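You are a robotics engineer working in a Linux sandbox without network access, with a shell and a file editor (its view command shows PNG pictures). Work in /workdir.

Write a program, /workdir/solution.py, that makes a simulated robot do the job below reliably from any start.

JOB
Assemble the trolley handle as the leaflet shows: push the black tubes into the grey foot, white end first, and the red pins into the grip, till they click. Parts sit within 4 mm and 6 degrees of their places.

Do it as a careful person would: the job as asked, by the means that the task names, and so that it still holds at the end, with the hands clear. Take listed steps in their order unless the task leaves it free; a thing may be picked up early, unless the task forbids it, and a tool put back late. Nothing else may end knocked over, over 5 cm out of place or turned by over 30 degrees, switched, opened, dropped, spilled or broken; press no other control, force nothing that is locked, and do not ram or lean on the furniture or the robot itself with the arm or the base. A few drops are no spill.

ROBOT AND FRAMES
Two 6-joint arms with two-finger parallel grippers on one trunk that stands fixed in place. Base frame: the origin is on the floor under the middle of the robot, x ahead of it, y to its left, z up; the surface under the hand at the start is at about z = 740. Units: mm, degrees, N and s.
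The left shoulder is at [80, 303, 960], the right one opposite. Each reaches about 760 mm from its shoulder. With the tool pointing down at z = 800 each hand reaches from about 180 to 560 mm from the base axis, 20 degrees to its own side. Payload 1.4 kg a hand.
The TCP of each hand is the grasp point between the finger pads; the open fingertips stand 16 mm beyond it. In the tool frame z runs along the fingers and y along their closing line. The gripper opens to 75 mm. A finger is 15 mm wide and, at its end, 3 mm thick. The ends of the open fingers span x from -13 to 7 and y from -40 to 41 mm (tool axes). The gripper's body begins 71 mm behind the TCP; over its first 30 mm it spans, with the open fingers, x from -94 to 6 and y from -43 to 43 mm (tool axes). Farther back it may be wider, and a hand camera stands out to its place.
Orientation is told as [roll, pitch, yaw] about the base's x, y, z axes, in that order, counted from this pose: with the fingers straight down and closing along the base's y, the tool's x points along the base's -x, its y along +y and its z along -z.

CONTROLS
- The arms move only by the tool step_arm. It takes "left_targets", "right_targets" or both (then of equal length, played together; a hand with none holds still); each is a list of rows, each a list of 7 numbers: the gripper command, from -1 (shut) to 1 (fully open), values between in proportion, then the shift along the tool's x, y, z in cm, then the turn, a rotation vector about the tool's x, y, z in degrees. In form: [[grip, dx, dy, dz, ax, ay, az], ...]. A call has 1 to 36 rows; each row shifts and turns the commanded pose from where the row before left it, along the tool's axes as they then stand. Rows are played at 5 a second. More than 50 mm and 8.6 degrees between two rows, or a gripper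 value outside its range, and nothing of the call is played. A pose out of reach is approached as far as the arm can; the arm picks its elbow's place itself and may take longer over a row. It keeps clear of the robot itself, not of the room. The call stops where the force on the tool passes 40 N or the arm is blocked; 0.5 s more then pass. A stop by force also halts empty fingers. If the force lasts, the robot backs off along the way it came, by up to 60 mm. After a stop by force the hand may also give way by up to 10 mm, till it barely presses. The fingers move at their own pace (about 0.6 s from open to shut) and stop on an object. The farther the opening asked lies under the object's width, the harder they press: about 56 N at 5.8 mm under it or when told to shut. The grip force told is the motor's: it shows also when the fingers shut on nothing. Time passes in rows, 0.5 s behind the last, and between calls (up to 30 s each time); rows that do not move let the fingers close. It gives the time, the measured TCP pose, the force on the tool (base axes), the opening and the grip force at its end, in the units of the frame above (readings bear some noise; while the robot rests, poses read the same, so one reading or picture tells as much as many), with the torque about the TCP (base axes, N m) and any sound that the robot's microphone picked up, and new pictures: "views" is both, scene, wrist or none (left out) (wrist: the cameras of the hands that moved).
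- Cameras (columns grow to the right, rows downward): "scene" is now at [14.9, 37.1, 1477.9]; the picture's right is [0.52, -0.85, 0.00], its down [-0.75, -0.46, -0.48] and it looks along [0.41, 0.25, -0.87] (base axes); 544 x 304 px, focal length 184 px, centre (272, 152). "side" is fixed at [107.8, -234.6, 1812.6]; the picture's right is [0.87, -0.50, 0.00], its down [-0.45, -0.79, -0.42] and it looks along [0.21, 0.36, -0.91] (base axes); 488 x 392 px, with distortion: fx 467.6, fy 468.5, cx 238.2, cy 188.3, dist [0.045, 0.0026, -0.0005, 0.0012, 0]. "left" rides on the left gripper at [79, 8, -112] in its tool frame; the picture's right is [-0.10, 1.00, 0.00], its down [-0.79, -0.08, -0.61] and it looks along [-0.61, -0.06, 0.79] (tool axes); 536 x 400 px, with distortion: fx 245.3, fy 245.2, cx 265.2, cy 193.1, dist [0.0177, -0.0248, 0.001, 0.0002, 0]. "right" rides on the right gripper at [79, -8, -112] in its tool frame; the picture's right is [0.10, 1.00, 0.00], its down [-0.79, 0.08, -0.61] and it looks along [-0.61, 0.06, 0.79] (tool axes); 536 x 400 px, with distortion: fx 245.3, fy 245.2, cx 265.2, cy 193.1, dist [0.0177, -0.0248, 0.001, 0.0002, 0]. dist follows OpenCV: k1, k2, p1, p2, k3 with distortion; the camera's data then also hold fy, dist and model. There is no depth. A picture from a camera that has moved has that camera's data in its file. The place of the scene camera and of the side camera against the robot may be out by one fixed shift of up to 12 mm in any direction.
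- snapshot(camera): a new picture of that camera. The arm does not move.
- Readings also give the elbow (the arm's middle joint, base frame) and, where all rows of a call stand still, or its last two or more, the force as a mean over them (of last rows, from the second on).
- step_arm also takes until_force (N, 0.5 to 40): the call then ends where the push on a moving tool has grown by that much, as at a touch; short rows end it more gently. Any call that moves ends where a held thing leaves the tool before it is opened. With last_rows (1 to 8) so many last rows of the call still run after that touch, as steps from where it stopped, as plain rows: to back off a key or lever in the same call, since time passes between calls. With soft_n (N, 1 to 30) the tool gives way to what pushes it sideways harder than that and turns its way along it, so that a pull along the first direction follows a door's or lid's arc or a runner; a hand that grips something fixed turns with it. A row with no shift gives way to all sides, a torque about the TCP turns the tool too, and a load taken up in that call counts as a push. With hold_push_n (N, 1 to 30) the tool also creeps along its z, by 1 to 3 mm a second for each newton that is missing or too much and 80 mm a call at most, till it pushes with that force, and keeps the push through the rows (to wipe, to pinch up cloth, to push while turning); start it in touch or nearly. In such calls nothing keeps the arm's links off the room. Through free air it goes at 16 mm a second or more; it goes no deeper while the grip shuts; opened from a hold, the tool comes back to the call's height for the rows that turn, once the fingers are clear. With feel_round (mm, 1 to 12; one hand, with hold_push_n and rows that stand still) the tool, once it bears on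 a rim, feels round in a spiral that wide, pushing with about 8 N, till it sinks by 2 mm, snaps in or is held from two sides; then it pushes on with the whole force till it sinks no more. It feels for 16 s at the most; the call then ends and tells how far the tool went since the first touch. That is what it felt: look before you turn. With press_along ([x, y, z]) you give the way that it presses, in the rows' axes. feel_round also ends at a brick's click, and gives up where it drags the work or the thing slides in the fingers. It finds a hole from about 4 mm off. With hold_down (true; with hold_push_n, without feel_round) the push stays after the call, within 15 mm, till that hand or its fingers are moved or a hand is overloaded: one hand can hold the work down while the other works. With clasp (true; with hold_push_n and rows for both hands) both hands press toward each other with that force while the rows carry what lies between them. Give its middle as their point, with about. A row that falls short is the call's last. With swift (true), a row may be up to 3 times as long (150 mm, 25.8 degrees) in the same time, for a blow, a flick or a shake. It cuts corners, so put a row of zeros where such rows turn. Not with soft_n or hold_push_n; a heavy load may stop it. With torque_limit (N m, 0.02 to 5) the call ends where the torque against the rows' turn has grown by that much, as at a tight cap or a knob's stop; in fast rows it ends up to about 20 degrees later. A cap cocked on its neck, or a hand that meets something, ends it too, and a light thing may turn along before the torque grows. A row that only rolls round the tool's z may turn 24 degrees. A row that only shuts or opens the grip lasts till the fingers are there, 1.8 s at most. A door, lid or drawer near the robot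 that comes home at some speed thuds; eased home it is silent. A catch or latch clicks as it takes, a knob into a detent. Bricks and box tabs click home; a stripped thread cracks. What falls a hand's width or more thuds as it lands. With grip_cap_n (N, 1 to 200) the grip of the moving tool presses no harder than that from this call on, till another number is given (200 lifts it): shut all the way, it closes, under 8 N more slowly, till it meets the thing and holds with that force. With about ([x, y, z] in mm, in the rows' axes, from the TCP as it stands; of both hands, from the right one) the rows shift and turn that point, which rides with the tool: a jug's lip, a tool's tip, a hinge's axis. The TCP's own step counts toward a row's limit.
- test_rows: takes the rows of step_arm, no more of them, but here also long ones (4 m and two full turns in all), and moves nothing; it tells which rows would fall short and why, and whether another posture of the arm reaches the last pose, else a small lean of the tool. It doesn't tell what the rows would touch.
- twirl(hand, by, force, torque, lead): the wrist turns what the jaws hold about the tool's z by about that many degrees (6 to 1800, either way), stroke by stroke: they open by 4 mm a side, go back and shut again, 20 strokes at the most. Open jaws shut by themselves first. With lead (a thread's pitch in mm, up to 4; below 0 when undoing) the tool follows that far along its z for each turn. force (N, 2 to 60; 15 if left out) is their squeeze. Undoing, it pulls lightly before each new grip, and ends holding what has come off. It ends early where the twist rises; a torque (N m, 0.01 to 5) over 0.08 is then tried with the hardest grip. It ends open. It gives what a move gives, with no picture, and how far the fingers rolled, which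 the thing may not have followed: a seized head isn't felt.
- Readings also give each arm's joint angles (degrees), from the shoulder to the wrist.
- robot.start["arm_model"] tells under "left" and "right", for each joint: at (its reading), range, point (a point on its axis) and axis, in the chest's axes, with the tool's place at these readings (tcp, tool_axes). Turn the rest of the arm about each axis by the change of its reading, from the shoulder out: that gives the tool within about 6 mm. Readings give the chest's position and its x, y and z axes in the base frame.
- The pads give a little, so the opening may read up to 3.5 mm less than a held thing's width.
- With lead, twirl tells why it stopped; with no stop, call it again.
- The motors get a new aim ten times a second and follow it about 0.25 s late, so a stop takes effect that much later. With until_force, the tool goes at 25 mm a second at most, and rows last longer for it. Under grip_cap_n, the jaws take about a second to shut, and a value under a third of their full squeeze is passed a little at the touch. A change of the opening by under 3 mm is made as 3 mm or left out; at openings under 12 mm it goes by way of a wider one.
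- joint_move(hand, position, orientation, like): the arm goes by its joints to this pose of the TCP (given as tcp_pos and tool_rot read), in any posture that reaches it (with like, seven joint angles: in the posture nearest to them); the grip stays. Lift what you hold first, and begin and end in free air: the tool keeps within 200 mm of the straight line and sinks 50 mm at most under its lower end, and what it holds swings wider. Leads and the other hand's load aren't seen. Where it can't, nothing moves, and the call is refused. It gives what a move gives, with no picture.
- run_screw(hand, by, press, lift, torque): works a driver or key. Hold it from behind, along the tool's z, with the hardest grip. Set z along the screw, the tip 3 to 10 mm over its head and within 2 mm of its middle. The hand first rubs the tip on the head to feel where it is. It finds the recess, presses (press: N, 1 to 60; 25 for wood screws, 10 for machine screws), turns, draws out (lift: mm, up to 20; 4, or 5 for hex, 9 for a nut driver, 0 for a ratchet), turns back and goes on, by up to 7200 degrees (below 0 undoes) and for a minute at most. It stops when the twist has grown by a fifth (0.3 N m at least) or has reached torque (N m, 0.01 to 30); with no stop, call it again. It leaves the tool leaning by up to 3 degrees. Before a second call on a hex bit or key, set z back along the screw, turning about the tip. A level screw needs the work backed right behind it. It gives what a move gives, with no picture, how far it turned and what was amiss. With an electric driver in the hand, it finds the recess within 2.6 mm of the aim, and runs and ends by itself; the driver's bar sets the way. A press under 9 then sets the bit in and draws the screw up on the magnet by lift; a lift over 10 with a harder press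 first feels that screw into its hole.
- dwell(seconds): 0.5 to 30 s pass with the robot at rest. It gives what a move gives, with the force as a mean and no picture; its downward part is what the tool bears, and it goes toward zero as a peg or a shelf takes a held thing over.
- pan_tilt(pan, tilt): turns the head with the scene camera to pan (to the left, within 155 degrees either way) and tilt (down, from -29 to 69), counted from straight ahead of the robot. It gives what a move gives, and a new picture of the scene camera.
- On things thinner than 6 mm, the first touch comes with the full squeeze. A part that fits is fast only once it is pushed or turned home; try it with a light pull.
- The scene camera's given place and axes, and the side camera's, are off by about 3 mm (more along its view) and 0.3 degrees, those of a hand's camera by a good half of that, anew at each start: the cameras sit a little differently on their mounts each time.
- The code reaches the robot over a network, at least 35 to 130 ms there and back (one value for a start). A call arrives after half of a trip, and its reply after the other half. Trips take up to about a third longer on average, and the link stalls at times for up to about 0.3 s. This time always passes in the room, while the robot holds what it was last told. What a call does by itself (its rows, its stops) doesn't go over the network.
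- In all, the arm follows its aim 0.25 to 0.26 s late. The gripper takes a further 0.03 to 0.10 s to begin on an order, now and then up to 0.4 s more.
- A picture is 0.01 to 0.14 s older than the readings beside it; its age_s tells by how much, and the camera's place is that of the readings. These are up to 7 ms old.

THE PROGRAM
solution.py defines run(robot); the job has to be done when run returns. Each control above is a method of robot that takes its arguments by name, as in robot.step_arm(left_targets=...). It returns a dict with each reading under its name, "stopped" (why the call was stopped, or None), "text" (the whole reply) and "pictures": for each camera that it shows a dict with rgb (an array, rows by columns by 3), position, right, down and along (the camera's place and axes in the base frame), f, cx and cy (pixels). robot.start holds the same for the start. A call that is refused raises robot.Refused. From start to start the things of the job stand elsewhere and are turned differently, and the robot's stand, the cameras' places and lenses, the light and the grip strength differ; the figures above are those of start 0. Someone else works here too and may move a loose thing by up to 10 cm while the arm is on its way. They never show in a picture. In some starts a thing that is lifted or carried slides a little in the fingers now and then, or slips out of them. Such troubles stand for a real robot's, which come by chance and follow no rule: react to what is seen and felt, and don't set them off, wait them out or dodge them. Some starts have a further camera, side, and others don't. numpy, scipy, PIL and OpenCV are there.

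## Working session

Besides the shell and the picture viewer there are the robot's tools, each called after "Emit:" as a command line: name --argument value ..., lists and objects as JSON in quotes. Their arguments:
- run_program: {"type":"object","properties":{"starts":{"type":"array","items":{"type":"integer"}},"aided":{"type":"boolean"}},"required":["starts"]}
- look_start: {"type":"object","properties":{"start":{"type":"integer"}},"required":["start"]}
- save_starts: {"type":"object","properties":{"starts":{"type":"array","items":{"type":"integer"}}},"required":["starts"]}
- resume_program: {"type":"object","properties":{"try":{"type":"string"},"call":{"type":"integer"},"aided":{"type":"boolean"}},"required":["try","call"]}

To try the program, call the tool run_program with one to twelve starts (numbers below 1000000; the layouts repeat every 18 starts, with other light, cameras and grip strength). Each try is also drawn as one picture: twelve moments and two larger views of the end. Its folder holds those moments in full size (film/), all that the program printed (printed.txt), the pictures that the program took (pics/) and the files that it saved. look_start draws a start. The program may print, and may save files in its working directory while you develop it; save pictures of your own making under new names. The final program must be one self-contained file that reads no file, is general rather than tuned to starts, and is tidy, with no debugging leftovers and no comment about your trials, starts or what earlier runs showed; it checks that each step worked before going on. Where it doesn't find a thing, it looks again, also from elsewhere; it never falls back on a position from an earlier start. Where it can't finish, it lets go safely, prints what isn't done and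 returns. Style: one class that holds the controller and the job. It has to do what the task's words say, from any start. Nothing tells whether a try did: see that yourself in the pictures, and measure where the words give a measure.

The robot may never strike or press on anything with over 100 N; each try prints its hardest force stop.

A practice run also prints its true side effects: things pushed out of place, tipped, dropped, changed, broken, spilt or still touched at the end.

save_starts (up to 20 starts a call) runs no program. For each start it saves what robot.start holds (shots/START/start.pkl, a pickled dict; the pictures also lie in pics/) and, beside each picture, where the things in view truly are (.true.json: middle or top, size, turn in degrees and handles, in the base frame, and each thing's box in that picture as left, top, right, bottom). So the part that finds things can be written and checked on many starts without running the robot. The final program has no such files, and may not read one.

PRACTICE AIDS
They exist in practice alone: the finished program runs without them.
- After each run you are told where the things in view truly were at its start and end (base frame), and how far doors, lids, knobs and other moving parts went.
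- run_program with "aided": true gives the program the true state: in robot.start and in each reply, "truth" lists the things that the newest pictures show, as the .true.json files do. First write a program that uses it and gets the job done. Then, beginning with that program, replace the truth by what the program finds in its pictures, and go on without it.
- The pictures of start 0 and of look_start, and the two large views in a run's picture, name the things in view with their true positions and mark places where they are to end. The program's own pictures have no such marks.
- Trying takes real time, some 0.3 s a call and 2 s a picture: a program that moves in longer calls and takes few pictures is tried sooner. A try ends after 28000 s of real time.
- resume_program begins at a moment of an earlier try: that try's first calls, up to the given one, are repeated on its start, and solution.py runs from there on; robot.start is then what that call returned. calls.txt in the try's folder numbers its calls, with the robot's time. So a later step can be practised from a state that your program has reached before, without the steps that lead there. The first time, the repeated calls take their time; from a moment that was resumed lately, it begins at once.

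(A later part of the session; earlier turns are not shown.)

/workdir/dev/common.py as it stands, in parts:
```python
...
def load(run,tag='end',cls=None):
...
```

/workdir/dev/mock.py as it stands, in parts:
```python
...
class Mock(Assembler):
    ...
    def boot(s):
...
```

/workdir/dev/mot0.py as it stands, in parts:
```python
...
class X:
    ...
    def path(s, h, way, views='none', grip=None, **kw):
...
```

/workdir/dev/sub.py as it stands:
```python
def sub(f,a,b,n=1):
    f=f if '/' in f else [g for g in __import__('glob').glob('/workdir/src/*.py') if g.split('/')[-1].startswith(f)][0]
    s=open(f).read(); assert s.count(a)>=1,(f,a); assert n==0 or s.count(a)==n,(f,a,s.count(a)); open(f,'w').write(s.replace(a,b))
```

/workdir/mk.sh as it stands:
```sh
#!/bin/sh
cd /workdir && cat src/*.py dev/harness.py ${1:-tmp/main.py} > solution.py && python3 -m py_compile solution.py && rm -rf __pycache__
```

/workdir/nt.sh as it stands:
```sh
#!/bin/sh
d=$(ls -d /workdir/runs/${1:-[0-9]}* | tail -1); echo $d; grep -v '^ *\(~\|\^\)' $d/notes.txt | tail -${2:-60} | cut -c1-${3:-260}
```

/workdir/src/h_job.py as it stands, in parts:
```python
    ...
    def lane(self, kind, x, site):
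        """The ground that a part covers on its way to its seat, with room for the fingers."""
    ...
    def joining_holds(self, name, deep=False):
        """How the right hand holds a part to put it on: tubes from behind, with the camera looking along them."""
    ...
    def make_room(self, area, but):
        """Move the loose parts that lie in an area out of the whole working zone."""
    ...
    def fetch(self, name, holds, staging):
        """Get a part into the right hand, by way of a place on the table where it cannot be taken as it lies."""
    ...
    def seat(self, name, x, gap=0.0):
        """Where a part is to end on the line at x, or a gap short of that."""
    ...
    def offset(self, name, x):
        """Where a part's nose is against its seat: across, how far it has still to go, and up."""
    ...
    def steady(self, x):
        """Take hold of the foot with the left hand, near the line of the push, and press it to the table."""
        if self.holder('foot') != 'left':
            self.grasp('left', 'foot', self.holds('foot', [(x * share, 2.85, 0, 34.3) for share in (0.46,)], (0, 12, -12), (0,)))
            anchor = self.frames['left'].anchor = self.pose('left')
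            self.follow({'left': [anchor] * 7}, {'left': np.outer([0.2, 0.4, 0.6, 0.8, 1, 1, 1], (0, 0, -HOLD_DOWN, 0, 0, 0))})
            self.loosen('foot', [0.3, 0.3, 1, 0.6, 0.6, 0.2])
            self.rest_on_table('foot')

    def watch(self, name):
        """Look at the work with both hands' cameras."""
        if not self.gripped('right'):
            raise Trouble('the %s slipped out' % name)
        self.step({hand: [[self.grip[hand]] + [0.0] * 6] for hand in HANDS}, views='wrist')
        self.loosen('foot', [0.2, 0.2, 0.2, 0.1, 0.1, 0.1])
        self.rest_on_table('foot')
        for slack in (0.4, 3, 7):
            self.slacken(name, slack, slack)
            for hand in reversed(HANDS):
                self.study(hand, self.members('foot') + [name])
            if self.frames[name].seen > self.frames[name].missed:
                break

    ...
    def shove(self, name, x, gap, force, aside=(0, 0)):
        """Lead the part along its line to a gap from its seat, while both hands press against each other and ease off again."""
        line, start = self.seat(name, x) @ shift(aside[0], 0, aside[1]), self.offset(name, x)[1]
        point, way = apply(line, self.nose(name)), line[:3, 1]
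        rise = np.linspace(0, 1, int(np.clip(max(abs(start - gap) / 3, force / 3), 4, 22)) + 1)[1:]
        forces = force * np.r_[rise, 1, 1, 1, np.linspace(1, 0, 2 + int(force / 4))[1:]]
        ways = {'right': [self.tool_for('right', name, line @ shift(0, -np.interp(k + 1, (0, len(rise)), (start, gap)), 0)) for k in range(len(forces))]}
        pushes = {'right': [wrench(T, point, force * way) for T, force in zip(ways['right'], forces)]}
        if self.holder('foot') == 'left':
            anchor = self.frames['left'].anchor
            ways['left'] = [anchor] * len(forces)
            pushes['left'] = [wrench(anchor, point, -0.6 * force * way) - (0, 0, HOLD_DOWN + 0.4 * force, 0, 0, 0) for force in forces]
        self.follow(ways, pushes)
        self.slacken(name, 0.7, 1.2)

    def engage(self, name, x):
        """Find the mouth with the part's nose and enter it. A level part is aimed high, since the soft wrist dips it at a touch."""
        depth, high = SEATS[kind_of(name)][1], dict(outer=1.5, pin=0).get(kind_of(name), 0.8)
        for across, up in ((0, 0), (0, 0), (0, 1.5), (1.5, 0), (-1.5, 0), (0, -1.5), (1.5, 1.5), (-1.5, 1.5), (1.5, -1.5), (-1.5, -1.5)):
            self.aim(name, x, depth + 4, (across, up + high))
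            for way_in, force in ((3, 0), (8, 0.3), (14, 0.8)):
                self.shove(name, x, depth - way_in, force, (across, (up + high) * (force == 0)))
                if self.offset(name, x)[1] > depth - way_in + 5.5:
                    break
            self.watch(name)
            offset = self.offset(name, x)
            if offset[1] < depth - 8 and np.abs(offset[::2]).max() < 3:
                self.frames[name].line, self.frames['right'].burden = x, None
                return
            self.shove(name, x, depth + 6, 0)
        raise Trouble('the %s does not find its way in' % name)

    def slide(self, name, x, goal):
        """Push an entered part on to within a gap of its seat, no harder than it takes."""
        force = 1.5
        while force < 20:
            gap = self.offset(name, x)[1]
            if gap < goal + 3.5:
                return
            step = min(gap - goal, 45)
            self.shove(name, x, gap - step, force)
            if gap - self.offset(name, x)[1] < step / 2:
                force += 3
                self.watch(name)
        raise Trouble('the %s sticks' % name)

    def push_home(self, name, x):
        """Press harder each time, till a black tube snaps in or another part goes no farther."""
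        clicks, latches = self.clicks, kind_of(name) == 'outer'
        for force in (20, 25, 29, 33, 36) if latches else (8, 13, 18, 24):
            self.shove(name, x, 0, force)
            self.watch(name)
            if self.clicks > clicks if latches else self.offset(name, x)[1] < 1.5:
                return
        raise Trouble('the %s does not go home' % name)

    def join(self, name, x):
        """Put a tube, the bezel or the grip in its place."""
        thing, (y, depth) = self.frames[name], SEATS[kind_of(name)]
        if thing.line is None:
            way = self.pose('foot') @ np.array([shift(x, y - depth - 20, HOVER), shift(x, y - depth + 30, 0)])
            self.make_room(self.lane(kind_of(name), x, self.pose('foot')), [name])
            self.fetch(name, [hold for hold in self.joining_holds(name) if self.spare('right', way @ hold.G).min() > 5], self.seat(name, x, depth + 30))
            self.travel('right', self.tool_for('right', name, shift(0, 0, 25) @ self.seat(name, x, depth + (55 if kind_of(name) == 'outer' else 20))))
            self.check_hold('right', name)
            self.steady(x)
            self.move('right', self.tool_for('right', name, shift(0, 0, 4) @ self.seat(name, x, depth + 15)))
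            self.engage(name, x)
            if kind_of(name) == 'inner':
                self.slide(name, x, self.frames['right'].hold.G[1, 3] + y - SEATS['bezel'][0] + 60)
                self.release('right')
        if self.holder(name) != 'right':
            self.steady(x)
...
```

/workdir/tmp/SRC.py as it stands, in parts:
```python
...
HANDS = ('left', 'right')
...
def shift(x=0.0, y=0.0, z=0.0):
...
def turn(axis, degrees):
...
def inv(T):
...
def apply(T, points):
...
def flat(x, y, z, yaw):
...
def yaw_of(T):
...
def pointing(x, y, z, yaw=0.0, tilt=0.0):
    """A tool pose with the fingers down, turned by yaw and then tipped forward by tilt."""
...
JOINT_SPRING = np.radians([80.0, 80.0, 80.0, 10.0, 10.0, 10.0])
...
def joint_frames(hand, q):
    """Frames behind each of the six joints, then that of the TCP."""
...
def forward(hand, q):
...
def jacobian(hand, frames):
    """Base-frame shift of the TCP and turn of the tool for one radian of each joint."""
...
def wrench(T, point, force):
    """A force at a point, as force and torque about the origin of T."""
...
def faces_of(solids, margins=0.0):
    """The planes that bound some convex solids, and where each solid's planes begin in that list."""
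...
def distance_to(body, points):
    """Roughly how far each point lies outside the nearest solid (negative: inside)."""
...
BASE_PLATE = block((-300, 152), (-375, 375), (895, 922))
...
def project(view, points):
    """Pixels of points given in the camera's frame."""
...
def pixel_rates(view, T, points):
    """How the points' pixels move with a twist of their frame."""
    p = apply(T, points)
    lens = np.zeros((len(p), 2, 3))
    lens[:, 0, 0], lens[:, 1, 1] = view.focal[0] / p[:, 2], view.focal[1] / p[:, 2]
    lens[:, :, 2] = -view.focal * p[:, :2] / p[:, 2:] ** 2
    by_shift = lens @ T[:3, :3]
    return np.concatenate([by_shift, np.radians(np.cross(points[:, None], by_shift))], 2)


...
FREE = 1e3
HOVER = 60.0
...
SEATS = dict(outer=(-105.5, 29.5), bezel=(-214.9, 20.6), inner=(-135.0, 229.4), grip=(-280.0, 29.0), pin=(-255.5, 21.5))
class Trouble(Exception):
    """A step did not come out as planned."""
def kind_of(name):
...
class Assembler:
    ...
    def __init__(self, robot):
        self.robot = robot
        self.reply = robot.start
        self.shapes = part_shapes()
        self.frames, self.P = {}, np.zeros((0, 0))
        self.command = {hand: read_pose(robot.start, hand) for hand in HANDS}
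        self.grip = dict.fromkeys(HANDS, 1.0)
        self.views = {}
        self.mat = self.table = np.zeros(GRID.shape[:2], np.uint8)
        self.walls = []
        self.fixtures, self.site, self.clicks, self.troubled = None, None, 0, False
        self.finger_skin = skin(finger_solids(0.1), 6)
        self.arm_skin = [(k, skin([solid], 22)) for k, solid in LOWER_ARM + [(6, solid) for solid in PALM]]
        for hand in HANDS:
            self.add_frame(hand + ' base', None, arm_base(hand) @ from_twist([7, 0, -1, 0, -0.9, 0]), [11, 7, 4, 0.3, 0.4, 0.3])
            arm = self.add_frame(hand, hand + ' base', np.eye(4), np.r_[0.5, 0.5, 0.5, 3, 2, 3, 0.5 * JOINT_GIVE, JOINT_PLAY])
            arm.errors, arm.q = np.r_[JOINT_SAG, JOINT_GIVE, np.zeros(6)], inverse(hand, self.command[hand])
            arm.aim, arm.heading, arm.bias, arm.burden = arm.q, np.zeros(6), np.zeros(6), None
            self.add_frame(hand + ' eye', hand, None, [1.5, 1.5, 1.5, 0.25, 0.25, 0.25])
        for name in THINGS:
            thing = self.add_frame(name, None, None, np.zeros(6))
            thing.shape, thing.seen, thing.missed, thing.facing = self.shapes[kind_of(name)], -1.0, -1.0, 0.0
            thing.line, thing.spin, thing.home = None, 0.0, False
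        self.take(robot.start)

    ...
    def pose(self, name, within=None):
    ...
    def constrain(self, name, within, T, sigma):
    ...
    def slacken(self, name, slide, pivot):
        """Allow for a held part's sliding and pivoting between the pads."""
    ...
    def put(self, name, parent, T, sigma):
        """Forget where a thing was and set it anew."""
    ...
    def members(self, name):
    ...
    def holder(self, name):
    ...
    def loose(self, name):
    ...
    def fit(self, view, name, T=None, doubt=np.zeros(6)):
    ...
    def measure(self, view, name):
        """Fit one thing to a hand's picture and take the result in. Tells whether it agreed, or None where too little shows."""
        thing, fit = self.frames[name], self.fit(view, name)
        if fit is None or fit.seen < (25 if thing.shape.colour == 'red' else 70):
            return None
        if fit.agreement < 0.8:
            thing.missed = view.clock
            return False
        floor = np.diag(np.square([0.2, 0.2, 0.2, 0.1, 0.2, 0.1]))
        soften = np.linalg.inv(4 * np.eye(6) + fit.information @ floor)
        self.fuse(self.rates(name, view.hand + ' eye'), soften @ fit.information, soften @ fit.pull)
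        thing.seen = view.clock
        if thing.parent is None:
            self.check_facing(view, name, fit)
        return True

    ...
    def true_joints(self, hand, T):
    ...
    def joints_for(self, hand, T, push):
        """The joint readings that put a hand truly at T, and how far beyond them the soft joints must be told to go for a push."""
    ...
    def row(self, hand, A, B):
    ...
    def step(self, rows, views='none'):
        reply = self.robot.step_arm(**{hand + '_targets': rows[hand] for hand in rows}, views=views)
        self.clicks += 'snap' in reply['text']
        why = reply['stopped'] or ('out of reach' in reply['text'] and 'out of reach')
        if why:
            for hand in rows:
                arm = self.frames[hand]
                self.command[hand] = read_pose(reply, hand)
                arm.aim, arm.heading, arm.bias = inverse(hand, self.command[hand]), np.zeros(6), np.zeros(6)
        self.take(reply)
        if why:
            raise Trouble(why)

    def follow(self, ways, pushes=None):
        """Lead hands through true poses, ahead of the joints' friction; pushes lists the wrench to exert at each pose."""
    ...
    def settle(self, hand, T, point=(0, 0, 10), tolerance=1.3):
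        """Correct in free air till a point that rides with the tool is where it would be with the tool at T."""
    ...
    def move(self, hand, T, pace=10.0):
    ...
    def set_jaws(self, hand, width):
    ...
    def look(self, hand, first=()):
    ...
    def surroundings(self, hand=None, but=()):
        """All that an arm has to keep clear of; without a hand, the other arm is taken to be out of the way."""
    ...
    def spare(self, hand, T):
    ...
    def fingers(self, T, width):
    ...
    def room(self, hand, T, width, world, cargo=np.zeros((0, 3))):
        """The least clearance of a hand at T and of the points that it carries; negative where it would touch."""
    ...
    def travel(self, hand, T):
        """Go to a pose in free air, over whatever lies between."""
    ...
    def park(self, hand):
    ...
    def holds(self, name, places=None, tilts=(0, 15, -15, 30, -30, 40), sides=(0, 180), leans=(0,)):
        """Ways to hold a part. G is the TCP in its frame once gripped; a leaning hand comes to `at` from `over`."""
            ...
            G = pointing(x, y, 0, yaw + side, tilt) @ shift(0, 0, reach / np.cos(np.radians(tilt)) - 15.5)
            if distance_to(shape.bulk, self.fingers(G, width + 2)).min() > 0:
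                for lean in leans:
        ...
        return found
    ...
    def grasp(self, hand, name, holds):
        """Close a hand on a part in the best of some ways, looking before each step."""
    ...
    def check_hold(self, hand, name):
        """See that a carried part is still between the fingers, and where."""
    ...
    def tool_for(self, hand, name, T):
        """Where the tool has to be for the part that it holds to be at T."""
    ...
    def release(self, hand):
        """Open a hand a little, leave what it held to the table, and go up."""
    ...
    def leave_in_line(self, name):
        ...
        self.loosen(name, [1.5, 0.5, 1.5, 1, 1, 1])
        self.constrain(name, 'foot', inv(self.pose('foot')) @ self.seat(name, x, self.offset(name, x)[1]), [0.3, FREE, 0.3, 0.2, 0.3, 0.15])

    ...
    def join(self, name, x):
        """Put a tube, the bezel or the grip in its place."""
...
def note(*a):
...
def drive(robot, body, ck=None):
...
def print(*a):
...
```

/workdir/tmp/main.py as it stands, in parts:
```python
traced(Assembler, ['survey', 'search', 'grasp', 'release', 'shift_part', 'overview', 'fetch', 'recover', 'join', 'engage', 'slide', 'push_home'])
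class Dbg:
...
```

View /workdir/tmp/v.png

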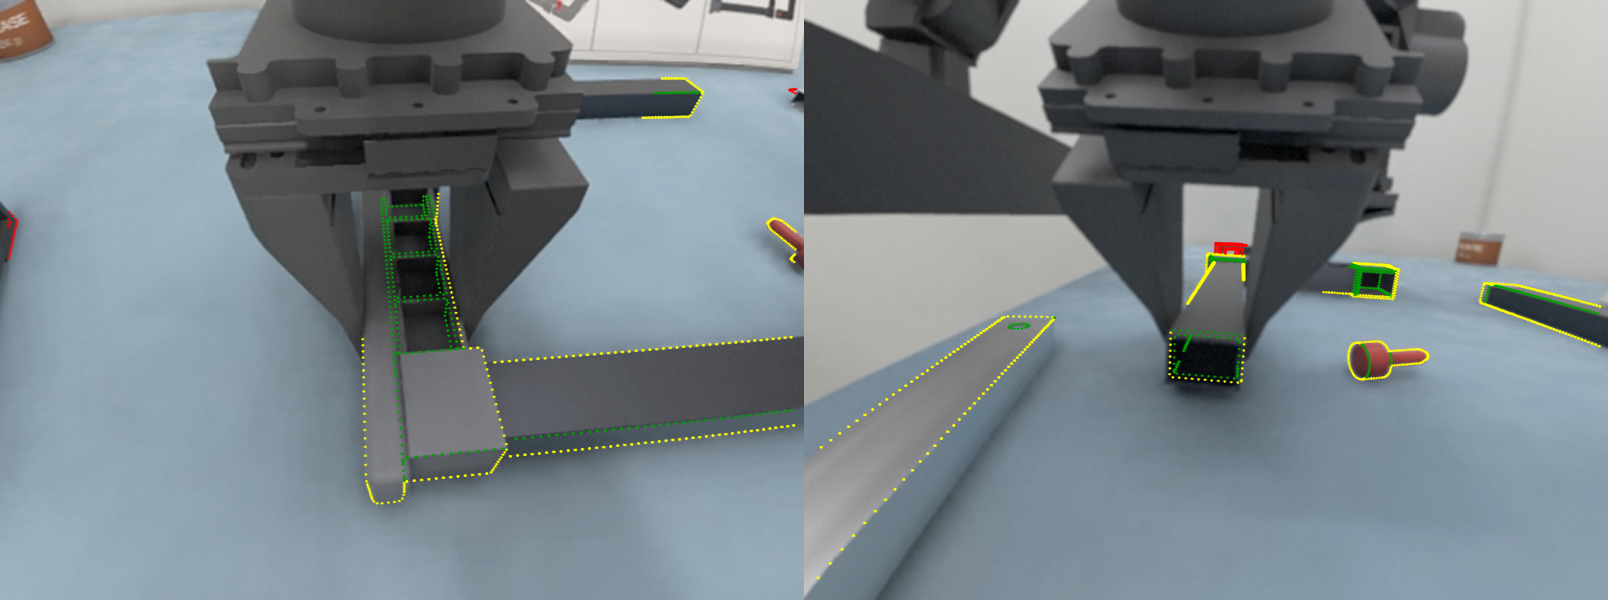

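```bash
cd /workdir && for s in 3 2; do grep -B7 -A1 "blocked" runs/024_start$s/notes.txt | cut -c1-175 | sed 's/ sd \[.*//'; done; grep -B3 -A3 "not where" runs/024_start4/notes.txt | cut -c1-150;  python3 - <<'E'
import pickle
for s in (3,2):
  L=pickle.load(open(f'/workdir/runs/024_start{s}/log.pkl','rb'))
  for l in L:
    if l[3].get('stopped'): print(l[0],len(l[2]['right_targets']),l[3]['text'][:330]); print([[round(v,1) for v in r[1:]] for r in l[2]['right_targets']])
L=pickle.load(open(f'/workdir/runs/024_start5/log.pkl','rb'))
print([(l[0],l[3]['left_gripper_width']) for l in L if l[0] in (229,275,315,429)])
E
```

```text
shove 26 0 [574] off [-1.3 26.8  1.9] rot [-0.  -0.3  0.1] FR [-3.1, -1.3, -0.3] FL [-0.7, 0.7, 18.0] w 35.5 25.4
shove 22 0.3 [575] off [ 0.5 22.   0.8] rot [-0.1 -0.2 -0. ] FR [2.8, 1.4, -1.2] FL [0.0, 0.8, 17.8] w 35.5 25.4
shove 16 0.8 [576] off [ 1.1 13.9  0.9] rot [-0.2 -0.3 -0.2] FR [-0.2, -0.4, -0.4] FL [-0.9, 1.0, 17.9] w 35.5 25.4
     true [  64.8 -120.8    1. ] yaw -6.0 -5.0 z [744.0, 765.0] [740.0, 766.0] est [  67.  -118.4   -0.2]
[577 831s] slide outer 2 65.0 0
shove 0 1.5 [578] off [ 3.2  1.9 -1.3] rot [-0.5 -0.3 -0.5] FR [0.2, 1.3, -0.6] FL [0.5, 0.2, 17.8] w 35.5 25.4
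[578 834s] push_home outer 2 65.0
PRINT Trouble: stopped in row 7 (right hand): the arm was blocked; the commanded pose is now the measured one
[579 837s] recover
shove 16 0.8 [275] off [ 0.7 16.  -1.1] rot [-0.2 -0.  -0.1] FR [-1.6, -0.7, -0.2] FL [-2.9, 1.8, 18.0] w 35.3 25.3
     true [  65.9 -122.7    0. ] yaw -5.0 -5.0 z [744.0, 762.0] [740.0, 766.0] est [  66.3 -121.3    0. ]
[276 423s] slide outer 2 65.0 0
shove 0 1.5 [277] off [ 1.6  1.4 -2.1] rot [-0.3 -0.  -0.2] FR [-3.2, -1.9, 0.6] FL [-3.5, 0.0, 18.7] w 35.3 25.3
[277 426s] push_home outer 2 65.0
shove 0 20 [278] off [2.4 2.3 0.1] rot [-0.3 -0.1 -0.3] FR [2.0, 0.4, 0.5] FL [1.2, -0.5, 17.1] w 35.3 25.3
     true [  65.6 -107.7    0. ] yaw -5.0 -5.0 z [744.0, 762.0] [740.0, 766.0] est [  66.5 -107.8   -0.4]
PRINT Trouble: stopped in row 8 (right hand): the arm was blocked; the commanded pose is now the measured one
[280 433s] recover
[151 202s] fetch outer 1
[151 202s] shift_part left outer 1
[151 202s] grasp left outer 1
PRINT Trouble: the outer 1 is not where it was
[154 208s] recover
[154 208s] search
[158 216s] overview
579 15 clock: 836.6
left_tcp_pos: [523.7, 245.9, 760.7]
left_tool_rot: [0.3, -14.5, -3.7]
left_ft_force: [-1.0, 0.6, 3.8]
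left_torque: [-0.02, -0.34, 0.04]
left_gripper_width: 35.5
left_grasp_force: 50.0
left_joint angles: [6.8, 51.6, 0.0, 80.4, 33.5, 91.1, 3.0]
left_elbow: [285.0, 272.9, 1124.0]
left hand out of reach, approached as f
[[-3.0, 0.4, 0.3, -0.1, -4.4, -3.9], [-2.5, 0.2, 0.7, 0.1, -3.3, -2.9], [-2.6, 0.3, 0.7, -0.2, -3.6, -2.9], [-2.5, 0.3, 0.8, -0.5, -3.6, -2.9], [-2.5, 0.4, 0.9, -0.6, -3.6, -2.9], [-2.4, 0.4, 1.0, -0.7, -3.6, -2.9], [0.0, 0.0, 0.0, 0.0, 0.0, 0.0], [0.0, 0.0, 0.0, 0.0, 0.0, 0.0], [0.0, 0.0, 0.0, 0.0, 0.0, 0.0], [2.7, -0.3, -1.3, 0.6, 3.4, 3.4], [2.5, -0.1, -1.0, 0.4, 3.5, 3.1], [2.5, -0.1, -0.9, 0.4, 3.7, 3.1], [2.5, -0.2, -0.9, 0.4, 3.6, 3.0], [2.5, -0.2, -0.8, 0.3, 3.6, 2.9], [2.5, -0.2, -0.7, 0.1, 3.6, 2.9]]
280 18 clock: 433.1
left_tcp_pos: [484.0, 233.6, 757.2]
left_tool_rot: [-1.5, -8.7, -1.6]
left_ft_force: [1.0, 1.7, 2.6]
left_torque: [-0.07, -0.41, 0.03]
left_gripper_width: 35.3
left_grasp_force: 58.1
left_joint angles: [8.0, 49.3, 0.0, 85.8, 36.1, 89.4, 6.3]
left_elbow: [278.0, 268.8, 1132.1]
left hand out of reach, approached as fa
[[-2.4, 0.1, 0.4, -0.8, -4.3, -3.1], [-2.4, 0.0, 0.5, -0.3, -3.8, -2.9], [-2.3, 0.1, 0.6, -0.5, -3.7, -2.9], [-2.2, 0.1, 0.6, -0.6, -3.6, -2.8], [-2.2, 0.0, 0.6, -0.7, -3.5, -2.8], [-2.2, 0.0, 0.7, -0.8, -3.5, -2.9], [-2.2, 0.0, 0.7, -0.9, -3.5, -2.9], [-2.1, 0.0, 0.8, -1.0, -3.4, -2.9], [0.0, 0.0, 0.0, 0.0, 0.0, 0.0], [0.0, 0.0, 0.0, 0.0, 0.0, 0.0], [0.0, 0.0, 0.0, 0.0, 0.0, 0.0], [2.7, 0.1, -1.1, 1.3, 4.5, 3.8], [2.7, 0.1, -1.0, 1.0, 4.3, 3.6], [2.6, 0.1, -0.9, 0.9, 4.1, 3.4], [2.5, 0.0, -0.9, 0.8, 4.1, 3.3], [2.5, 0.1, -0.8, 0.5, 4.1, 3.2], [2.5, 0.1, -0.7, 0.4, 4.2, 3.1], [2.5, 0.1, -0.6, 0.3, 4.2, 3.0]]
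[(229, 38.8), (275, 39.0), (315, 38.8), (429, 39.1)]
```

```bash
cd /workdir && python3 - <<'E'
import pickle
for s in (3,2):
  L=pickle.load(open(f'/workdir/runs/024_start{s}/log.pkl','rb'))
  for l in L:
    if l[3].get('stopped'): print(l[0],l[3]['text'][255:],'\n')
E
```

```text
579 
left_elbow: [285.0, 272.9, 1124.0]
left hand out of reach, approached as far as the arm can: row 6 (row 6: the arm would meet the other arm; short by 13.0 mm and 2.0 degrees)
right_tcp_pos: [536.6, 41.2, 763.3]
right_tool_rot: [-1.4, -36.0, 85.6]
right_ft_force: [-0.5, -1.6, -0.7]
right_torque: [-0.22, 0.06, -0.11]
right_gripper_width: 25.4
right_grasp_force: 49.4
right_joint angles: [30.9, 70.6, 0.0, 46.1, 39.4, 62.3, -48.3]
right_elbow: [291.2, -162.1, 1048.0]
right hand out of reach, approached as far as the arm can: row 6 (row 6: the arm would meet the other arm; short by 25.0 mm and 4.0 degrees)
left joints allow a turn about the tool's z of: [120.0, -120.0]
right joints allow a turn about the tool's z of: [40.0, -70.0]
chest position: [-0.2, 0.1, 960.0]
chest axes: [[1.0, 0.0001, 0.0001], [-0.0001, 1.0, -0.0001], [-0.0001, 0.0001, 1.0]]
head pan, tilt: [0.1, 58.0]
stops so far: 1
stopped in row 7 (right hand): the arm was blocked; the commanded pose is now the measured one 

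280 left_elbow: [278.0, 268.8, 1132.1]
left hand out of reach, approached as far as the arm can: row 7 (row 7: the arm would meet the other arm; short by 4.0 mm and 1.0 degrees)
right_tcp_pos: [499.3, 35.7, 769.7]
right_tool_rot: [-1.2, -40.5, 85.9]
right_ft_force: [-0.8, -1.3, -1.5]
right_torque: [-0.2, -0.03, 0.05]
right_gripper_width: 25.3
right_grasp_force: 58.0
right_joint angles: [31.2, 57.7, 0.0, 72.1, 23.0, 58.9, -46.5]
right_elbow: [268.0, -174.0, 1101.0]
left joints allow a turn about the tool's z of: [130.0, -110.0]
right joints allow a turn about the tool's z of: [170.0, -70.0]
chest position: [-0.2, 0.2, 959.9]
chest axes: [[1.0, 0.0002, 0.0001], [-0.0002, 1.0, 0.0], [-0.0001, 0.0, 1.0]]
head pan, tilt: [0.0, 58.0]
heard: snap
stops so far: 1
stopped in row 8 (right hand): the arm was blocked; the commanded pose is now the measured one 
```

```bash
cd /workdir && cat > tmp/probe.py <<'E'
import re
def limit(a, site, x, GL, GR, share, down=16, dshare=0.4):
    L, R = site @ GL, site @ shift(x, -106, 0) @ GR
    point, way = apply(site, (x, 9, 0)), site[:3, 1]
    F = np.arange(12, 41, 2.0)
    def cmd(h, T, w):
        q, lead = a.joints_for(h, T, w); return forward(h, q + lead)
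    if min(a.spare('left', L), a.spare('right', R)) < 3: return -1
    ways = {'left': [cmd('left', shift(0, 60, 80) @ L, np.zeros(6)), cmd('left', L, np.zeros(6))] + [cmd('left', L, wrench(L, point, -share * f * way) - (0, 0, down + dshare * f, 0, 0, 0)) for f in F],
            'right': [cmd('right', shift(0, -100, 80) @ R, np.zeros(6)), cmd('right', R, np.zeros(6))] + [cmd('right', R, wrench(R, point, f * way)) for f in F]}
    rows = {h + '_targets': [a.row(h, A, B) for A, B in zip([a.command[h]] + w, w)] for h, w in ways.items()}
    t = a.robot.test_rows(**rows)['text']
    if not hasattr(a, 'shown') and 'short' in t: a.shown = 1; note(t)
    bad = [int(k) for k in re.findall(r'row (\d+): the arm would meet', t)]
    other = [int(k) for k in re.findall(r'row (\d+): (?!the arm would meet)', t)]
    return '%2d%s' % (F[min(bad) - 3] - 2 if bad and min(bad) >= 3 else 0 if bad else 40, '*' if other else ' ')
def body(a):
    for h in HANDS: a.park(h)
    hr = a.holds('outer 1', [(0, -90, 90, 26)], (38,), (0,))[0].G
    tip = lambda t, r: pointing(0, -115, 0, 90, t) @ turn('z', r) @ shift(0, 0, -12)
    for site in (flat(465, 225, 753, 5), flat(385, 315, 753, 0), flat(500, 240, 753, -20)):
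        for x in (-65, 65):
            note('site', site[:2, 3], round(yaw_of(site)), 'x', x, ' tilts -25 -12 0 15 30 40')
            for nm, GR in (('hold', hr), ('tip60+', tip(60, 90)), ('tip60-', tip(60, -90))):
                for lx in ((-30,) if x < 0 else (15,)):
                    note('  ', nm, lx, *[f'| s{share} ' + ' '.join(str(limit(a, site, x, pointing(lx, 2.85, 0, 0, t) @ shift(0, 0, -7), GR, share)) for t in (-25, -12, 0, 15, 30, 40)) for share in (0.6, 0.35, 0.1)])
def run(robot): drive(robot, body)
E
./mk.sh tmp/probe.py
```

```text
(no output)
```

Emit:
run_program --starts '[2]' --aided true

```text
start 2: the program ran to its end; ended at 23 s after 190 calls; force stops 0; side effects: none; picture: runs/025_start2/film.png
truly, at the start (base frame, mm): handle foot middle [543.0, 220.0, 753.0], turned 22.0 degrees; guide bezel middle [651.0, 332.0, 753.0], turned 16.0 degrees; inner tube middle [343.0, -202.0, 747.0], turned 4.0 degrees; inner tube middle [511.0, -90.0, 747.0], turned -2.0 degrees; hand grip middle [594.0, -425.0, 753.0], turned 122.0 degrees; outer tube middle [320.0, 194.0, 749.0], turned -2.0 degrees; outer tube middle [409.0, 244.0, 749.0], turned 2.0 degrees; lock pin middle [571.0, -194.0, 748.0], turned -114.0 degrees; lock pin middle [452.0, -325.0, 748.0], turned 159.0 degrees; pin block middle [378.0, -415.0, 750.0], turned -90.0 degrees
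truly, at the end (base frame, mm): handle foot middle [543.0, 220.0, 753.0], turned 22.0 degrees; guide bezel middle [651.0, 332.0, 753.0], turned 16.0 degrees; inner tube middle [343.0, -202.0, 747.0], turned 4.0 degrees; inner tube middle [511.0, -90.0, 747.0], turned -2.0 degrees; hand grip middle [594.0, -425.0, 753.0], turned 122.0 degrees; outer tube middle [320.0, 194.0, 749.0], turned -2.0 degrees; outer tube middle [409.0, 244.0, 749.0], turned 2.0 degrees; lock pin middle [571.0, -194.0, 748.0], turned -114.0 degrees; lock pin middle [452.0, -325.0, 748.0], turned 159.0 degrees; pin block middle [378.0, -415.0, 750.0], turned -90.0 degrees
```

```bash
cd /workdir && ./nt.sh "" 60
```

```text
/workdir/runs/025_start2
site [465. 225.] 5 x -65  tilts -25 -12 0 15 30 40
left hand would fall short: row 17 (row 17: the arm would meet the other arm; short by 6.0 mm and 1.0 degrees; another posture of the arm reaches the last pose)
right hand would fall short: row 17 (row 17: the arm would meet the other arm; short by 15.0 mm and 4.0 degrees; another posture of the arm reaches the last pose)
   hold -30 | s0.6 -1 38  30  22  22  26  | s0.35 -1 36  34  24  22  30  | s0.1 -1 38  40  28  24  32 
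   tip60+ -30 | s0.6 -1 40  40  40  40  40  | s0.35 -1 40  40  40  40  40  | s0.1 -1 40  40  40  40  32 
   tip60- -30 | s0.6 -1 -1 -1 -1 -1 -1 | s0.35 -1 -1 -1 -1 -1 -1 | s0.1 -1 -1 -1 -1 -1 -1
site [465. 225.] 5 x 65  tilts -25 -12 0 15 30 40
   hold 15 | s0.6 -1 16  18  18  40  22  | s0.35 -1 18  20  18  40  24  | s0.1 -1 40  22  20  26  26 
   tip60+ 15 | s0.6 -1 -1 -1 -1 -1 -1 | s0.35 -1 -1 -1 -1 -1 -1 | s0.1 -1 -1 -1 -1 -1 -1
   tip60- 15 | s0.6 -1 -1 -1 -1 -1 -1 | s0.35 -1 -1 -1 -1 -1 -1 | s0.1 -1 -1 -1 -1 -1 -1
site [385. 315.] 0 x -65  tilts -25 -12 0 15 30 40
   hold -30 | s0.6 28  30  40  22  10  10  | s0.35 32  32  28  22  10  10  | s0.1 32  34  36  24  10  10 
   tip60+ -30 | s0.6 40  40  40  40  10  10  | s0.35 40  40  40  40  10  10  | s0.1 40  40  40  40  10  10 
   tip60- -30 | s0.6 -1 -1 -1 -1 -1 -1 | s0.35 -1 -1 -1 -1 -1 -1 | s0.1 -1 -1 -1 -1 -1 -1
site [385. 315.] 0 x 65  tilts -25 -12 0 15 30 40
   hold 15 | s0.6 24  20  20  40  22  10  | s0.35 26  22  22  22  24  10  | s0.1 28  26  22  40  26  10 
   tip60+ 15 | s0.6 40  40  40  40  22  10  | s0.35 40  40  40  40  24  10  | s0.1 40  40  40  40  26  10 
   tip60- 15 | s0.6 -1 -1 -1 -1 -1 -1 | s0.35 -1 -1 -1 -1 -1 -1 | s0.1 -1 -1 -1 -1 -1 -1
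site [500. 240.] -20 x -65  tilts -25 -12 0 15 30 40
   hold -30 | s0.6 -1 18  18  18  40  30  | s0.35 -1 20  20  20  18  34  | s0.1 -1 20  22  20  20  38 
   tip60+ -30 | s0.6 -1 40  40  40  40  30  | s0.35 -1 40  40  40  40  38  | s0.1 -1 40  40  40  40  40 
   tip60- -30 | s0.6 -1 40* 40* 40* 40* 30* | s0.35 -1 40* 40* 40* 40* 36* | s0.1 -1 40* 40* 40* 40* 40*
site [500. 240.] -20 x 65  tilts -25 -12 0 15 30 40
   hold 15 | s0.6 -1 -1 40  20  40  40  | s0.35 -1 -1 20  20  40  40  | s0.1 -1 -1 22  22  40  40 
   tip60+ 15 | s0.6 -1 -1 40  40  40  40  | s0.35 -1 -1 40  40  40  40  | s0.1 -1 -1 40  40  40  40 
   tip60- 15 | s0.6 -1 -1 -1 -1 -1 -1 | s0.35 -1 -1 -1 -1 -1 -1 | s0.1 -1 -1 -1 -1 -1 -1
cpu 3
CK end call 190 t 8.0
```

```bash
cd /workdir && cat > tmp/t5.py <<'E'
exec(open('/workdir/dev/mock.py').read())
a=load('024_start2','foot',Mock).boot(); world=faces_of([BASE_PLATE])
def comp(T,way):
    J=jacobian('right',joint_frames('right',a.true_joints('right',T))); w=wrench(T,apply(T,(0,0,16)),way); return (J@np.radians((w@J/1000)/JOINT_SPRING))[:3]
for site in (flat(465,225,753,5),flat(420,240,753,0),flat(385,315,753,0),flat(500,240,753,-20),flat(400,240,753,20)):
  for x in (-65,65):
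    o=f'{site[:2,3]} {yaw_of(site):.0f} x{x}: '
    for sw,t,r in ((0,55,90),(0,50,90),(-15,55,90),(-15,55,70),(0,55,60),(-25,50,80),(0,55,-90),(0,55,-60)):
        T=site@shift(x,-106-110,-3)@pointing(0,0,0,90+sw,t)@turn('z',r)@shift(0,0,-16)
        o+=f'| s{a.spare("right",T):.0f} r{a.room("right",T,0,world):.0f} c{comp(T,site[:3,1])@site[:3,1]:.1f} '
    T=site@shift(x,-106,0)@a.holds('outer 1',[(0,-90,90,26)],(38,),(0,))[0].G
    print(o,'hold c%.1f s%.0f'%(comp(T,site[:3,1])@site[:3,1],a.spare('right',T)))
T=flat(420,240,753,0)@shift(65,-216,-3)@pointing(0,0,0,90,55)@turn('z',90)@shift(0,0,-16); print(a.true_joints('right',T), T[:3,0])
E
python3 tmp/t5.py
```

```text
[465. 225.] 5 x-65: | s29 r13 c2.6 | s34 r21 c2.9 | s37 r13 c2.6 | s37 r14 c2.8 | s30 r16 c2.9 | s47 r21 c3.2 | s-34 r13 c3.4 | s-1 r16 c3.8  hold c5.4 s48
[465. 225.] 5 x65: | s13 r13 c3.9 | s9 r21 c4.2 | s34 r13 c3.8 | s35 r14 c4.0 | s19 r16 c4.2 | s45 r21 c4.3 | s-42 r13 c4.5 | s-10 r16 c4.9  hold c6.2 s25
[420. 240.] -0 x-65: | s34 r13 c2.3 | s39 r21 c2.7 | s34 r13 c2.5 | s35 r14 c2.8 | s36 r16 c2.8 | s31 r21 c3.4 | s-14 r13 c3.6 | s17 r16 c4.0  hold c5.8 s53
[420. 240.] -0 x65: | s31 r13 c3.0 | s35 r21 c3.4 | s40 r13 c3.1 | s40 r14 c3.3 | s31 r16 c3.4 | s51 r21 c3.8 | s-27 r13 c4.0 | s4 r16 c4.4  hold c5.8 s49
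[385. 315.] -0 x-65: | s42 r13 c2.8 | s46 r21 c3.3 | s31 r13 c3.1 | s34 r14 c3.5 | s44 r16 c3.3 | s36 r21 c4.2 | s-0 r13 c4.2 | s30 r16 c4.7  hold c6.5 s45
[385. 315.] -0 x65: | s36 r13 c3.1 | s40 r21 c3.4 | s47 r13 c3.3 | s48 r14 c3.5 | s37 r16 c3.5 | s50 r21 c4.1 | s-14 r13 c4.2 | s17 r16 c4.6  hold c6.1 s53
[500. 240.] -20 x-65: | s33 r13 c3.5 | s40 r21 c4.0 | s22 r13 c3.9 | s26 r14 c4.3 | s37 r16 c4.1 | s29 r21 c5.0 | s12 r13 c4.7 | s27 r16 c5.3  hold c7.2 s51
[500. 240.] -20 x65: | s43 r13 c3.0 | s46 r21 c3.5 | s39 r13 c3.3 | s44 r14 c3.7 | s44 r16 c3.5 | s41 r21 c4.3 | s-2 r13 c4.3 | s29 r16 c4.8  hold c6.5 s59
[400. 240.] 20 x-65: | s26 r13 c3.1 | s31 r21 c3.4 | s29 r13 c3.0 | s30 r14 c3.2 | s26 r16 c3.5 | s39 r21 c3.4 | s-59 r13 c3.3 | s-26 r16 c3.7  hold c5.1 s44
[400. 240.] 20 x65: | s-9 r13 c4.0 | s-9 r21 c4.3 | s18 r13 c4.5 | s20 r14 c4.7 | s-9 r16 c4.5 | s39 r21 c4.9 | s-61 r13 c4.8 | s-29 r16 c5.2  hold c6.3 s-9
[20.6 62.1 83.   8.8 39.6 33.4] [-1.  0. -0.]
```

```bash
cd /workdir && cat > tmp/ed.py <<'E'
import sys; sys.path.insert(0,'/workdir/dev')
from sub import sub
sub('c_','''    lens = np.zeros((len(p), 2, 3))
    lens[:, 0, 0], lens[:, 1, 1] = view.focal[0] / p[:, 2], view.focal[1] / p[:, 2]
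    lens[:, :, 2] = -view.focal * p[:, :2] / p[:, 2:] ** 2
    by_shift = lens @ T[:3, :3]
''','''    by_shift = np.stack([(project(view, p + 0.2 * way) - project(view, p)) / 0.2 for way in T[:3, :3].T], 2)
''')
sub('e_','''        if fit.agreement < 0.8:''','''        if fit.agreement < (0.8 if self.loose(name) else 0.6):''')
sub('g_','''            if distance_to(shape.bulk, self.fingers(G, width + 2)).min() > 0:''',
'''            if min(distance_to(shape.bulk, self.fingers(G @ shift(error), width + 2)).min() for error in (-4, 4)) > 0:''')
sub('d_','''self.fixtures, self.site, self.clicks, self.troubled = None, None, 0, False''','''self.fixtures, self.site, self.snapped, self.troubled = None, None, False, False''')
sub('f_','''        self.clicks += 'snap' in reply['text']''','''        self.snapped |= 'snap' in reply['text']''')
sub('g_','''[0.3, FREE, 0.3, 0.2, 0.3, 0.15])''','''[0.3, FREE, 0.3, 0.2, 0.3, 0.15])''')
sub('h_','''            self.grasp('left', 'foot', self.holds('foot', [(x * share, 2.85, 0, 34.3) for share in (0.46,)], (0, 12, -12), (0,)))''',
'''            holds = self.holds('foot', [(x * share, 2.85, 0, 34.3) for share in (0.46, 0.3, 0)], (0, 12, -12), (0,))
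            self.grasp('left', 'foot', [NS(**{**vars(hold), 'cost': abs(hold.G[0, 3] - x) / 5 + hold.cost}) for hold in holds])''')
sub('h_','''            if self.frames[name].seen > self.frames[name].missed:''','''            if self.frames[name].seen == self.reply['clock']:''')
sub('h_','''        self.follow(ways, pushes)
        self.slacken(name, 0.7, 1.2)
''','''        self.follow(ways, pushes)
        if self.holder(name) == 'right':
            self.slacken(name, 0.3, 1.2)
''')
sub('h_','''self.frames[name].line, self.frames['right'].burden = x, None''','''self.frames[name].line, self.frames['right'].burden, self.snapped = x, None, False''')
s=open('/workdir/src/h_job.py').read()
i=s.index("    def slide(self")
s=s[:i]+'''    def slide(self, name, x, goal):
        """Push an entered part on to a gap from its seat, no harder than it takes."""
        force = 1.5
        while force < 20:
            gap = self.offset(name, x)[1]
            if gap < goal + 5:
                return
            step = min(gap - goal, 45)
            self.shove(name, x, gap - step, force)
            if gap - self.offset(name, x)[1] < step / 2:
                force += 3
                self.watch(name)
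        raise Trouble('the %s sticks' % name)

    def push_home(self, name, x):
        """Press a part that has no latch till it goes no farther."""
        for force in (5, 9, 13, 18):
            self.shove(name, x, 0, force)
            self.watch(name)
            if self.offset(name, x)[1] < 1.5:
                return
        raise Trouble('the %s does not go home' % name)

    def pressing_holds(self, name):
        """Where the shut fingertips go to press: into a black tube's open end, or onto a pin's head."""
        if kind_of(name) == 'pin':
            return [shift(0, -15.5, 0) @ turn('y', spin) @ turn('x', -90) @ shift(0, 0, -16) for spin in range(0, 360, 20)]
        return [pointing(0, -110, 0, 90 + swing, tilt) @ turn('z', roll) @ shift(0, 0, -16)
                for tilt in (55, 50, 45) for swing, roll in ((0, 90), (-12, 85), (-24, 80))]

    def snap_home(self, name, x):
        """Press a black tube or a pin from behind, harder each time, till it snaps in."""
        thing, world = self.frames[name], self.surroundings('right', [name])
        ways = [(min(self.spare('right', self.pose(name) @ G), 20) - number / 10, G) for number, G in enumerate(self.pressing_holds(name))
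                if self.room('right', self.seat(name, x) @ G, 0, world) > 4]
        spare, G = max(ways, key=lambda way: way[0], default=(0, None))
        if spare < 2:
            raise Trouble('no way to press the %s' % name)
        self.set_jaws('right', 0)
        self.travel('right', shift(0, 0, 12) @ self.pose(name) @ shift(0, -25, 0) @ G)
        for gap in (14, 11, 0):
            if self.look('right', self.members(name)).clock == thing.missed:
                raise Trouble('the %s is not where it was' % name)
            T = self.pose(name) @ shift(0, -gap, 0) @ G
            self.move('right', T, 5)
            if gap:
                self.settle('right', T, (0, 0, 16))
        for force in (18, 24, 29, 33, 36):
            if not self.snapped:
                self.shove(name, x, 0, force)
        self.move('right', self.pose('right') @ shift(0, 0, -25), 5)
        self.move('right', shift(0, 0, 30) @ self.pose('right'))
        if not self.snapped:
            raise Trouble('the %s does not snap in' % name)
        self.put(name, 'foot', inv(self.pose('foot')) @ self.seat(name, x), [0.2, 0.5, 0.2, 0.1, 0.1, 0.1])

    def join(self, name, x):
        """Put a tube, the bezel or the grip in its place."""
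        thing, kind, (y, depth) = self.frames[name], kind_of(name), SEATS[kind_of(name)]
        if thing.line is None:
            way = self.pose('foot') @ np.array([shift(x, y - depth - 20, HOVER), shift(x, y - depth + 30, 0)])
            self.make_room(self.lane(kind, x, self.pose('foot')), [name])
            self.fetch(name, [hold for hold in self.joining_holds(name) if self.spare('right', way @ hold.G).min() > 5], self.seat(name, x, depth + 30))
            self.travel('right', self.tool_for('right', name, shift(0, 0, 25) @ self.seat(name, x, depth + (55 if kind == 'outer' else 20))))
            self.check_hold('right', name)
            self.steady(x)
            self.move('right', self.tool_for('right', name, shift(0, 0, 4) @ self.seat(name, x, depth + 15)))
            self.engage(name, x)
            self.slide(name, x, self.frames['right'].hold.G[1, 3] + y - SEATS['bezel'][0] + 60 if kind == 'inner' else 2)
            if kind in ('outer', 'inner'):
                self.release('right')
        self.steady(x)
        if kind == 'outer':
            self.snap_home(name, x)
        else:
            if self.holder(name) != 'right':
                self.grasp('right', name, self.joining_holds(name, True))
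                self.slide(name, x, 2)
            self.push_home(name, x)
            self.release('right')
        thing.home = True
        self.release('left')
'''
open('/workdir/src/h_job.py','w').write(s)
sub('h_','''        line, start = self.seat(name, x) @ shift(aside[0], 0, aside[1]), self.offset(name, x)[1]
''','''        line, start = self.seat(name, x) @ shift(aside[0], 0, aside[1]), self.offset(name, x)[1]
''')
sub('g_','''        self.constrain(name, 'foot', inv(self.pose('foot')) @ self.seat(name, x, self.offset(name, x)[1]), [0.3, FREE, 0.3, 0.2, 0.3, 0.15])''',
'''        T = inv(self.pose('foot')) @ self.seat(name, x, self.offset(name, x)[1])
        if kind_of(name) == 'outer':
            self.constrain(name, 'foot', T @ shift(0, 0, -1.5) @ turn('x', 0.8), [1, FREE, 0.8, 0.4, 0.3, 0.5])
        else:
            self.constrain(name, 'foot', T, [0.3, FREE, 0.3, 0.2, 0.3, 0.15])''')
sub('/workdir/tmp/main.py',"'push_home']","'push_home', 'snap_home']")
E
python3 tmp/ed.py && ./mk.sh
```

```text
(no output)
```

Emit:
run_program --starts '[3,5,2]' --aided true

```text
start 3: the program ran to its end; ended at 1023 s after 694 calls; force stops 0; side effects: th foot is still touched; picture: runs/026_start3/film.png
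truly, at the start (base frame, mm): handle foot middle [507.0, 272.0, 753.0], turned 3.0 degrees; guide bezel middle [515.0, 407.0, 753.0], turned -31.0 degrees; inner tube middle [300.0, -167.0, 747.0], turned 6.0 degrees; inner tube middle [480.0, -142.0, 747.0], turned -14.0 degrees; hand grip middle [687.0, -431.0, 753.0], turned 56.0 degrees; outer tube middle [280.0, 231.0, 749.0], turned -6.0 degrees; outer tube middle [344.0, 164.0, 749.0], turned -2.0 degrees; lock pin middle [481.0, -322.0, 748.0], turned -113.0 degrees; lock pin middle [613.0, -303.0, 748.0], turned 116.0 degrees; pin block middle [328.0, -365.0, 750.0], turned -90.0 degrees
truly, at the end (base frame, mm): handle foot middle [501.0, 229.0, 753.0], turned -8.0 degrees; guide bezel middle [470.0, 13.0, 753.0], turned -8.0 degrees; inner tube middle [417.0, 100.0, 753.0], turned -8.0 degrees; inner tube middle [330.0, 149.0, 747.0], turned -5.0 degrees; hand grip middle [687.0, -431.0, 753.0], turned 56.0 degrees; outer tube middle [550.0, 113.0, 753.0], turned -8.0 degrees; outer tube middle [421.0, 132.0, 753.0], turned -8.0 degrees; lock pin middle [481.0, -322.0, 748.0], turned -113.0 degrees; lock pin middle [613.0, -303.0, 748.0], turned 116.0 degrees; pin block middle [328.0, -365.0, 750.0], turned -90.0 degrees; leaflet middle [786.0, 107.0, 873.0], turned -83.0 degrees
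Trouble: stopped in row 11 (left hand): the arm was blocked (arm near the other arm); the commanded pose is now the measured one
Trouble: stopped in row 12 (right hand): the arm was blocked; the commanded pose is now the measured one
Trouble: stopped in row 14 (right hand): the arm was blocked; the commanded pose is now the measured one
Trouble: the inner 1 sticks
Trouble: the inner 1 has moved
Trouble: the inner 1 has moved
Trouble: the inner 1 has moved
Trouble: the inner 1 has moved
Trouble: the inner 1 has moved
EXC Trouble('the inner 1 has moved') drive:1741 > body:1773 > attempt:1672 > join:1659 > grasp:1272

start 5: the program ran to its end; ended at 1809 s after 1367 calls; force stops 1, the hardest at 41 N; side effects: th foot is still touched; th bezel is still touched; picture: runs/026_start5/film.png
truly, at the start (base frame, mm): handle foot middle [463.0, 338.0, 753.0], turned 18.0 degrees; guide bezel middle [390.0, 504.0, 753.0], turned 17.0 degrees; inner tube middle [242.0, -12.0, 747.0], turned 9.0 degrees; inner tube middle [359.0, -69.0, 747.0], turned 10.0 degrees; hand grip middle [443.0, -338.0, 753.0], turned 66.0 degrees; outer tube middle [242.0, 363.0, 749.0], turned 5.0 degrees; outer tube middle [324.0, 217.0, 749.0], turned -2.0 degrees; lock pin middle [476.0, -121.0, 748.0], turned 160.0 degrees; lock pin middle [377.0, 107.0, 748.0], turned -169.0 degrees; pin block middle [278.0, -265.0, 750.0], turned -90.0 degrees
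truly, at the end (base frame, mm): handle foot middle [376.0, 297.0, 753.0], turned -2.0 degrees; guide bezel middle [367.0, 79.0, 753.0], turned -2.0 degrees; inner tube middle [242.0, -12.0, 747.0], turned 9.0 degrees; inner tube middle [551.0, -187.0, 747.0], turned 10.0 degrees; hand grip middle [443.0, -338.0, 753.0], turned 66.0 degrees; outer tube middle [307.0, 192.0, 753.0], turned -2.0 degrees; outer tube middle [437.0, 187.0, 753.0], turned -2.0 degrees; lock pin middle [476.0, -121.0, 748.0], turned 160.0 degrees; lock pin middle [518.0, 5.0, 746.0], turned 87.0 degrees; pin block middle [278.0, -265.0, 750.0], turned -90.0 degrees; leaflet middle [726.0, 74.0, 873.0], turned -100.0 degrees
Trouble: stopped in row 13 (left hand): the force on the tool passed its limit at 41 N (the readings are from after the stop); the commanded pose is now the measured one
Trouble: the bezel does not find its way in
Trouble: the bezel does not find its way in
Trouble: the bezel does not go home
Trouble: the bezel does not go home
Trouble: the bezel does not go home
Trouble: the bezel does not go home
EXC Trouble('the bezel does not go home') drive:1741 > body:1773 > attempt:1672 > join:1661 > push_home:1604

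start 2: the program ran to its end; ended at 701 s after 450 calls; force stops 0; side effects: th foot is still touched; picture: runs/026_start2/film.png
truly, at the start (base frame, mm): handle foot middle [543.0, 220.0, 753.0], turned 22.0 degrees; guide bezel middle [651.0, 332.0, 753.0], turned 16.0 degrees; inner tube middle [343.0, -202.0, 747.0], turned 4.0 degrees; inner tube middle [511.0, -90.0, 747.0], turned -2.0 degrees; hand grip middle [594.0, -425.0, 753.0], turned 122.0 degrees; outer tube middle [320.0, 194.0, 749.0], turned -2.0 degrees; outer tube middle [409.0, 244.0, 749.0], turned 2.0 degrees; lock pin middle [571.0, -194.0, 748.0], turned -114.0 degrees; lock pin middle [452.0, -325.0, 748.0], turned 159.0 degrees; pin block middle [378.0, -415.0, 750.0], turned -90.0 degrees
truly, at the end (base frame, mm): handle foot middle [459.0, 252.0, 753.0], turned -5.0 degrees; guide bezel middle [439.0, 35.0, 753.0], turned -5.0 degrees; inner tube middle [382.0, 121.0, 753.0], turned -5.0 degrees; inner tube middle [591.0, 2.0, 747.0], turned -5.0 degrees; hand grip middle [594.0, -425.0, 753.0], turned 122.0 degrees; outer tube middle [385.0, 152.0, 753.0], turned -5.0 degrees; outer tube middle [514.0, 140.0, 753.0], turned -5.0 degrees; lock pin middle [571.0, -194.0, 748.0], turned -114.0 degrees; lock pin middle [452.0, -325.0, 748.0], turned 159.0 degrees; pin block middle [378.0, -415.0, 750.0], turned -90.0 degrees; leaflet middle [817.0, 43.0, 873.0], turned -103.0 degrees
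Trouble: no free way for the right hand
Trouble: no free way for the right hand
Trouble: the inner 2 does not go home
Trouble: the inner 2 has moved
Trouble: the inner 2 has moved
Trouble: the inner 2 has moved
EXC Trouble('the inner 2 has moved') drive:1741 > body:1773 > attempt:1672 > join:1659 > grasp:1272
```

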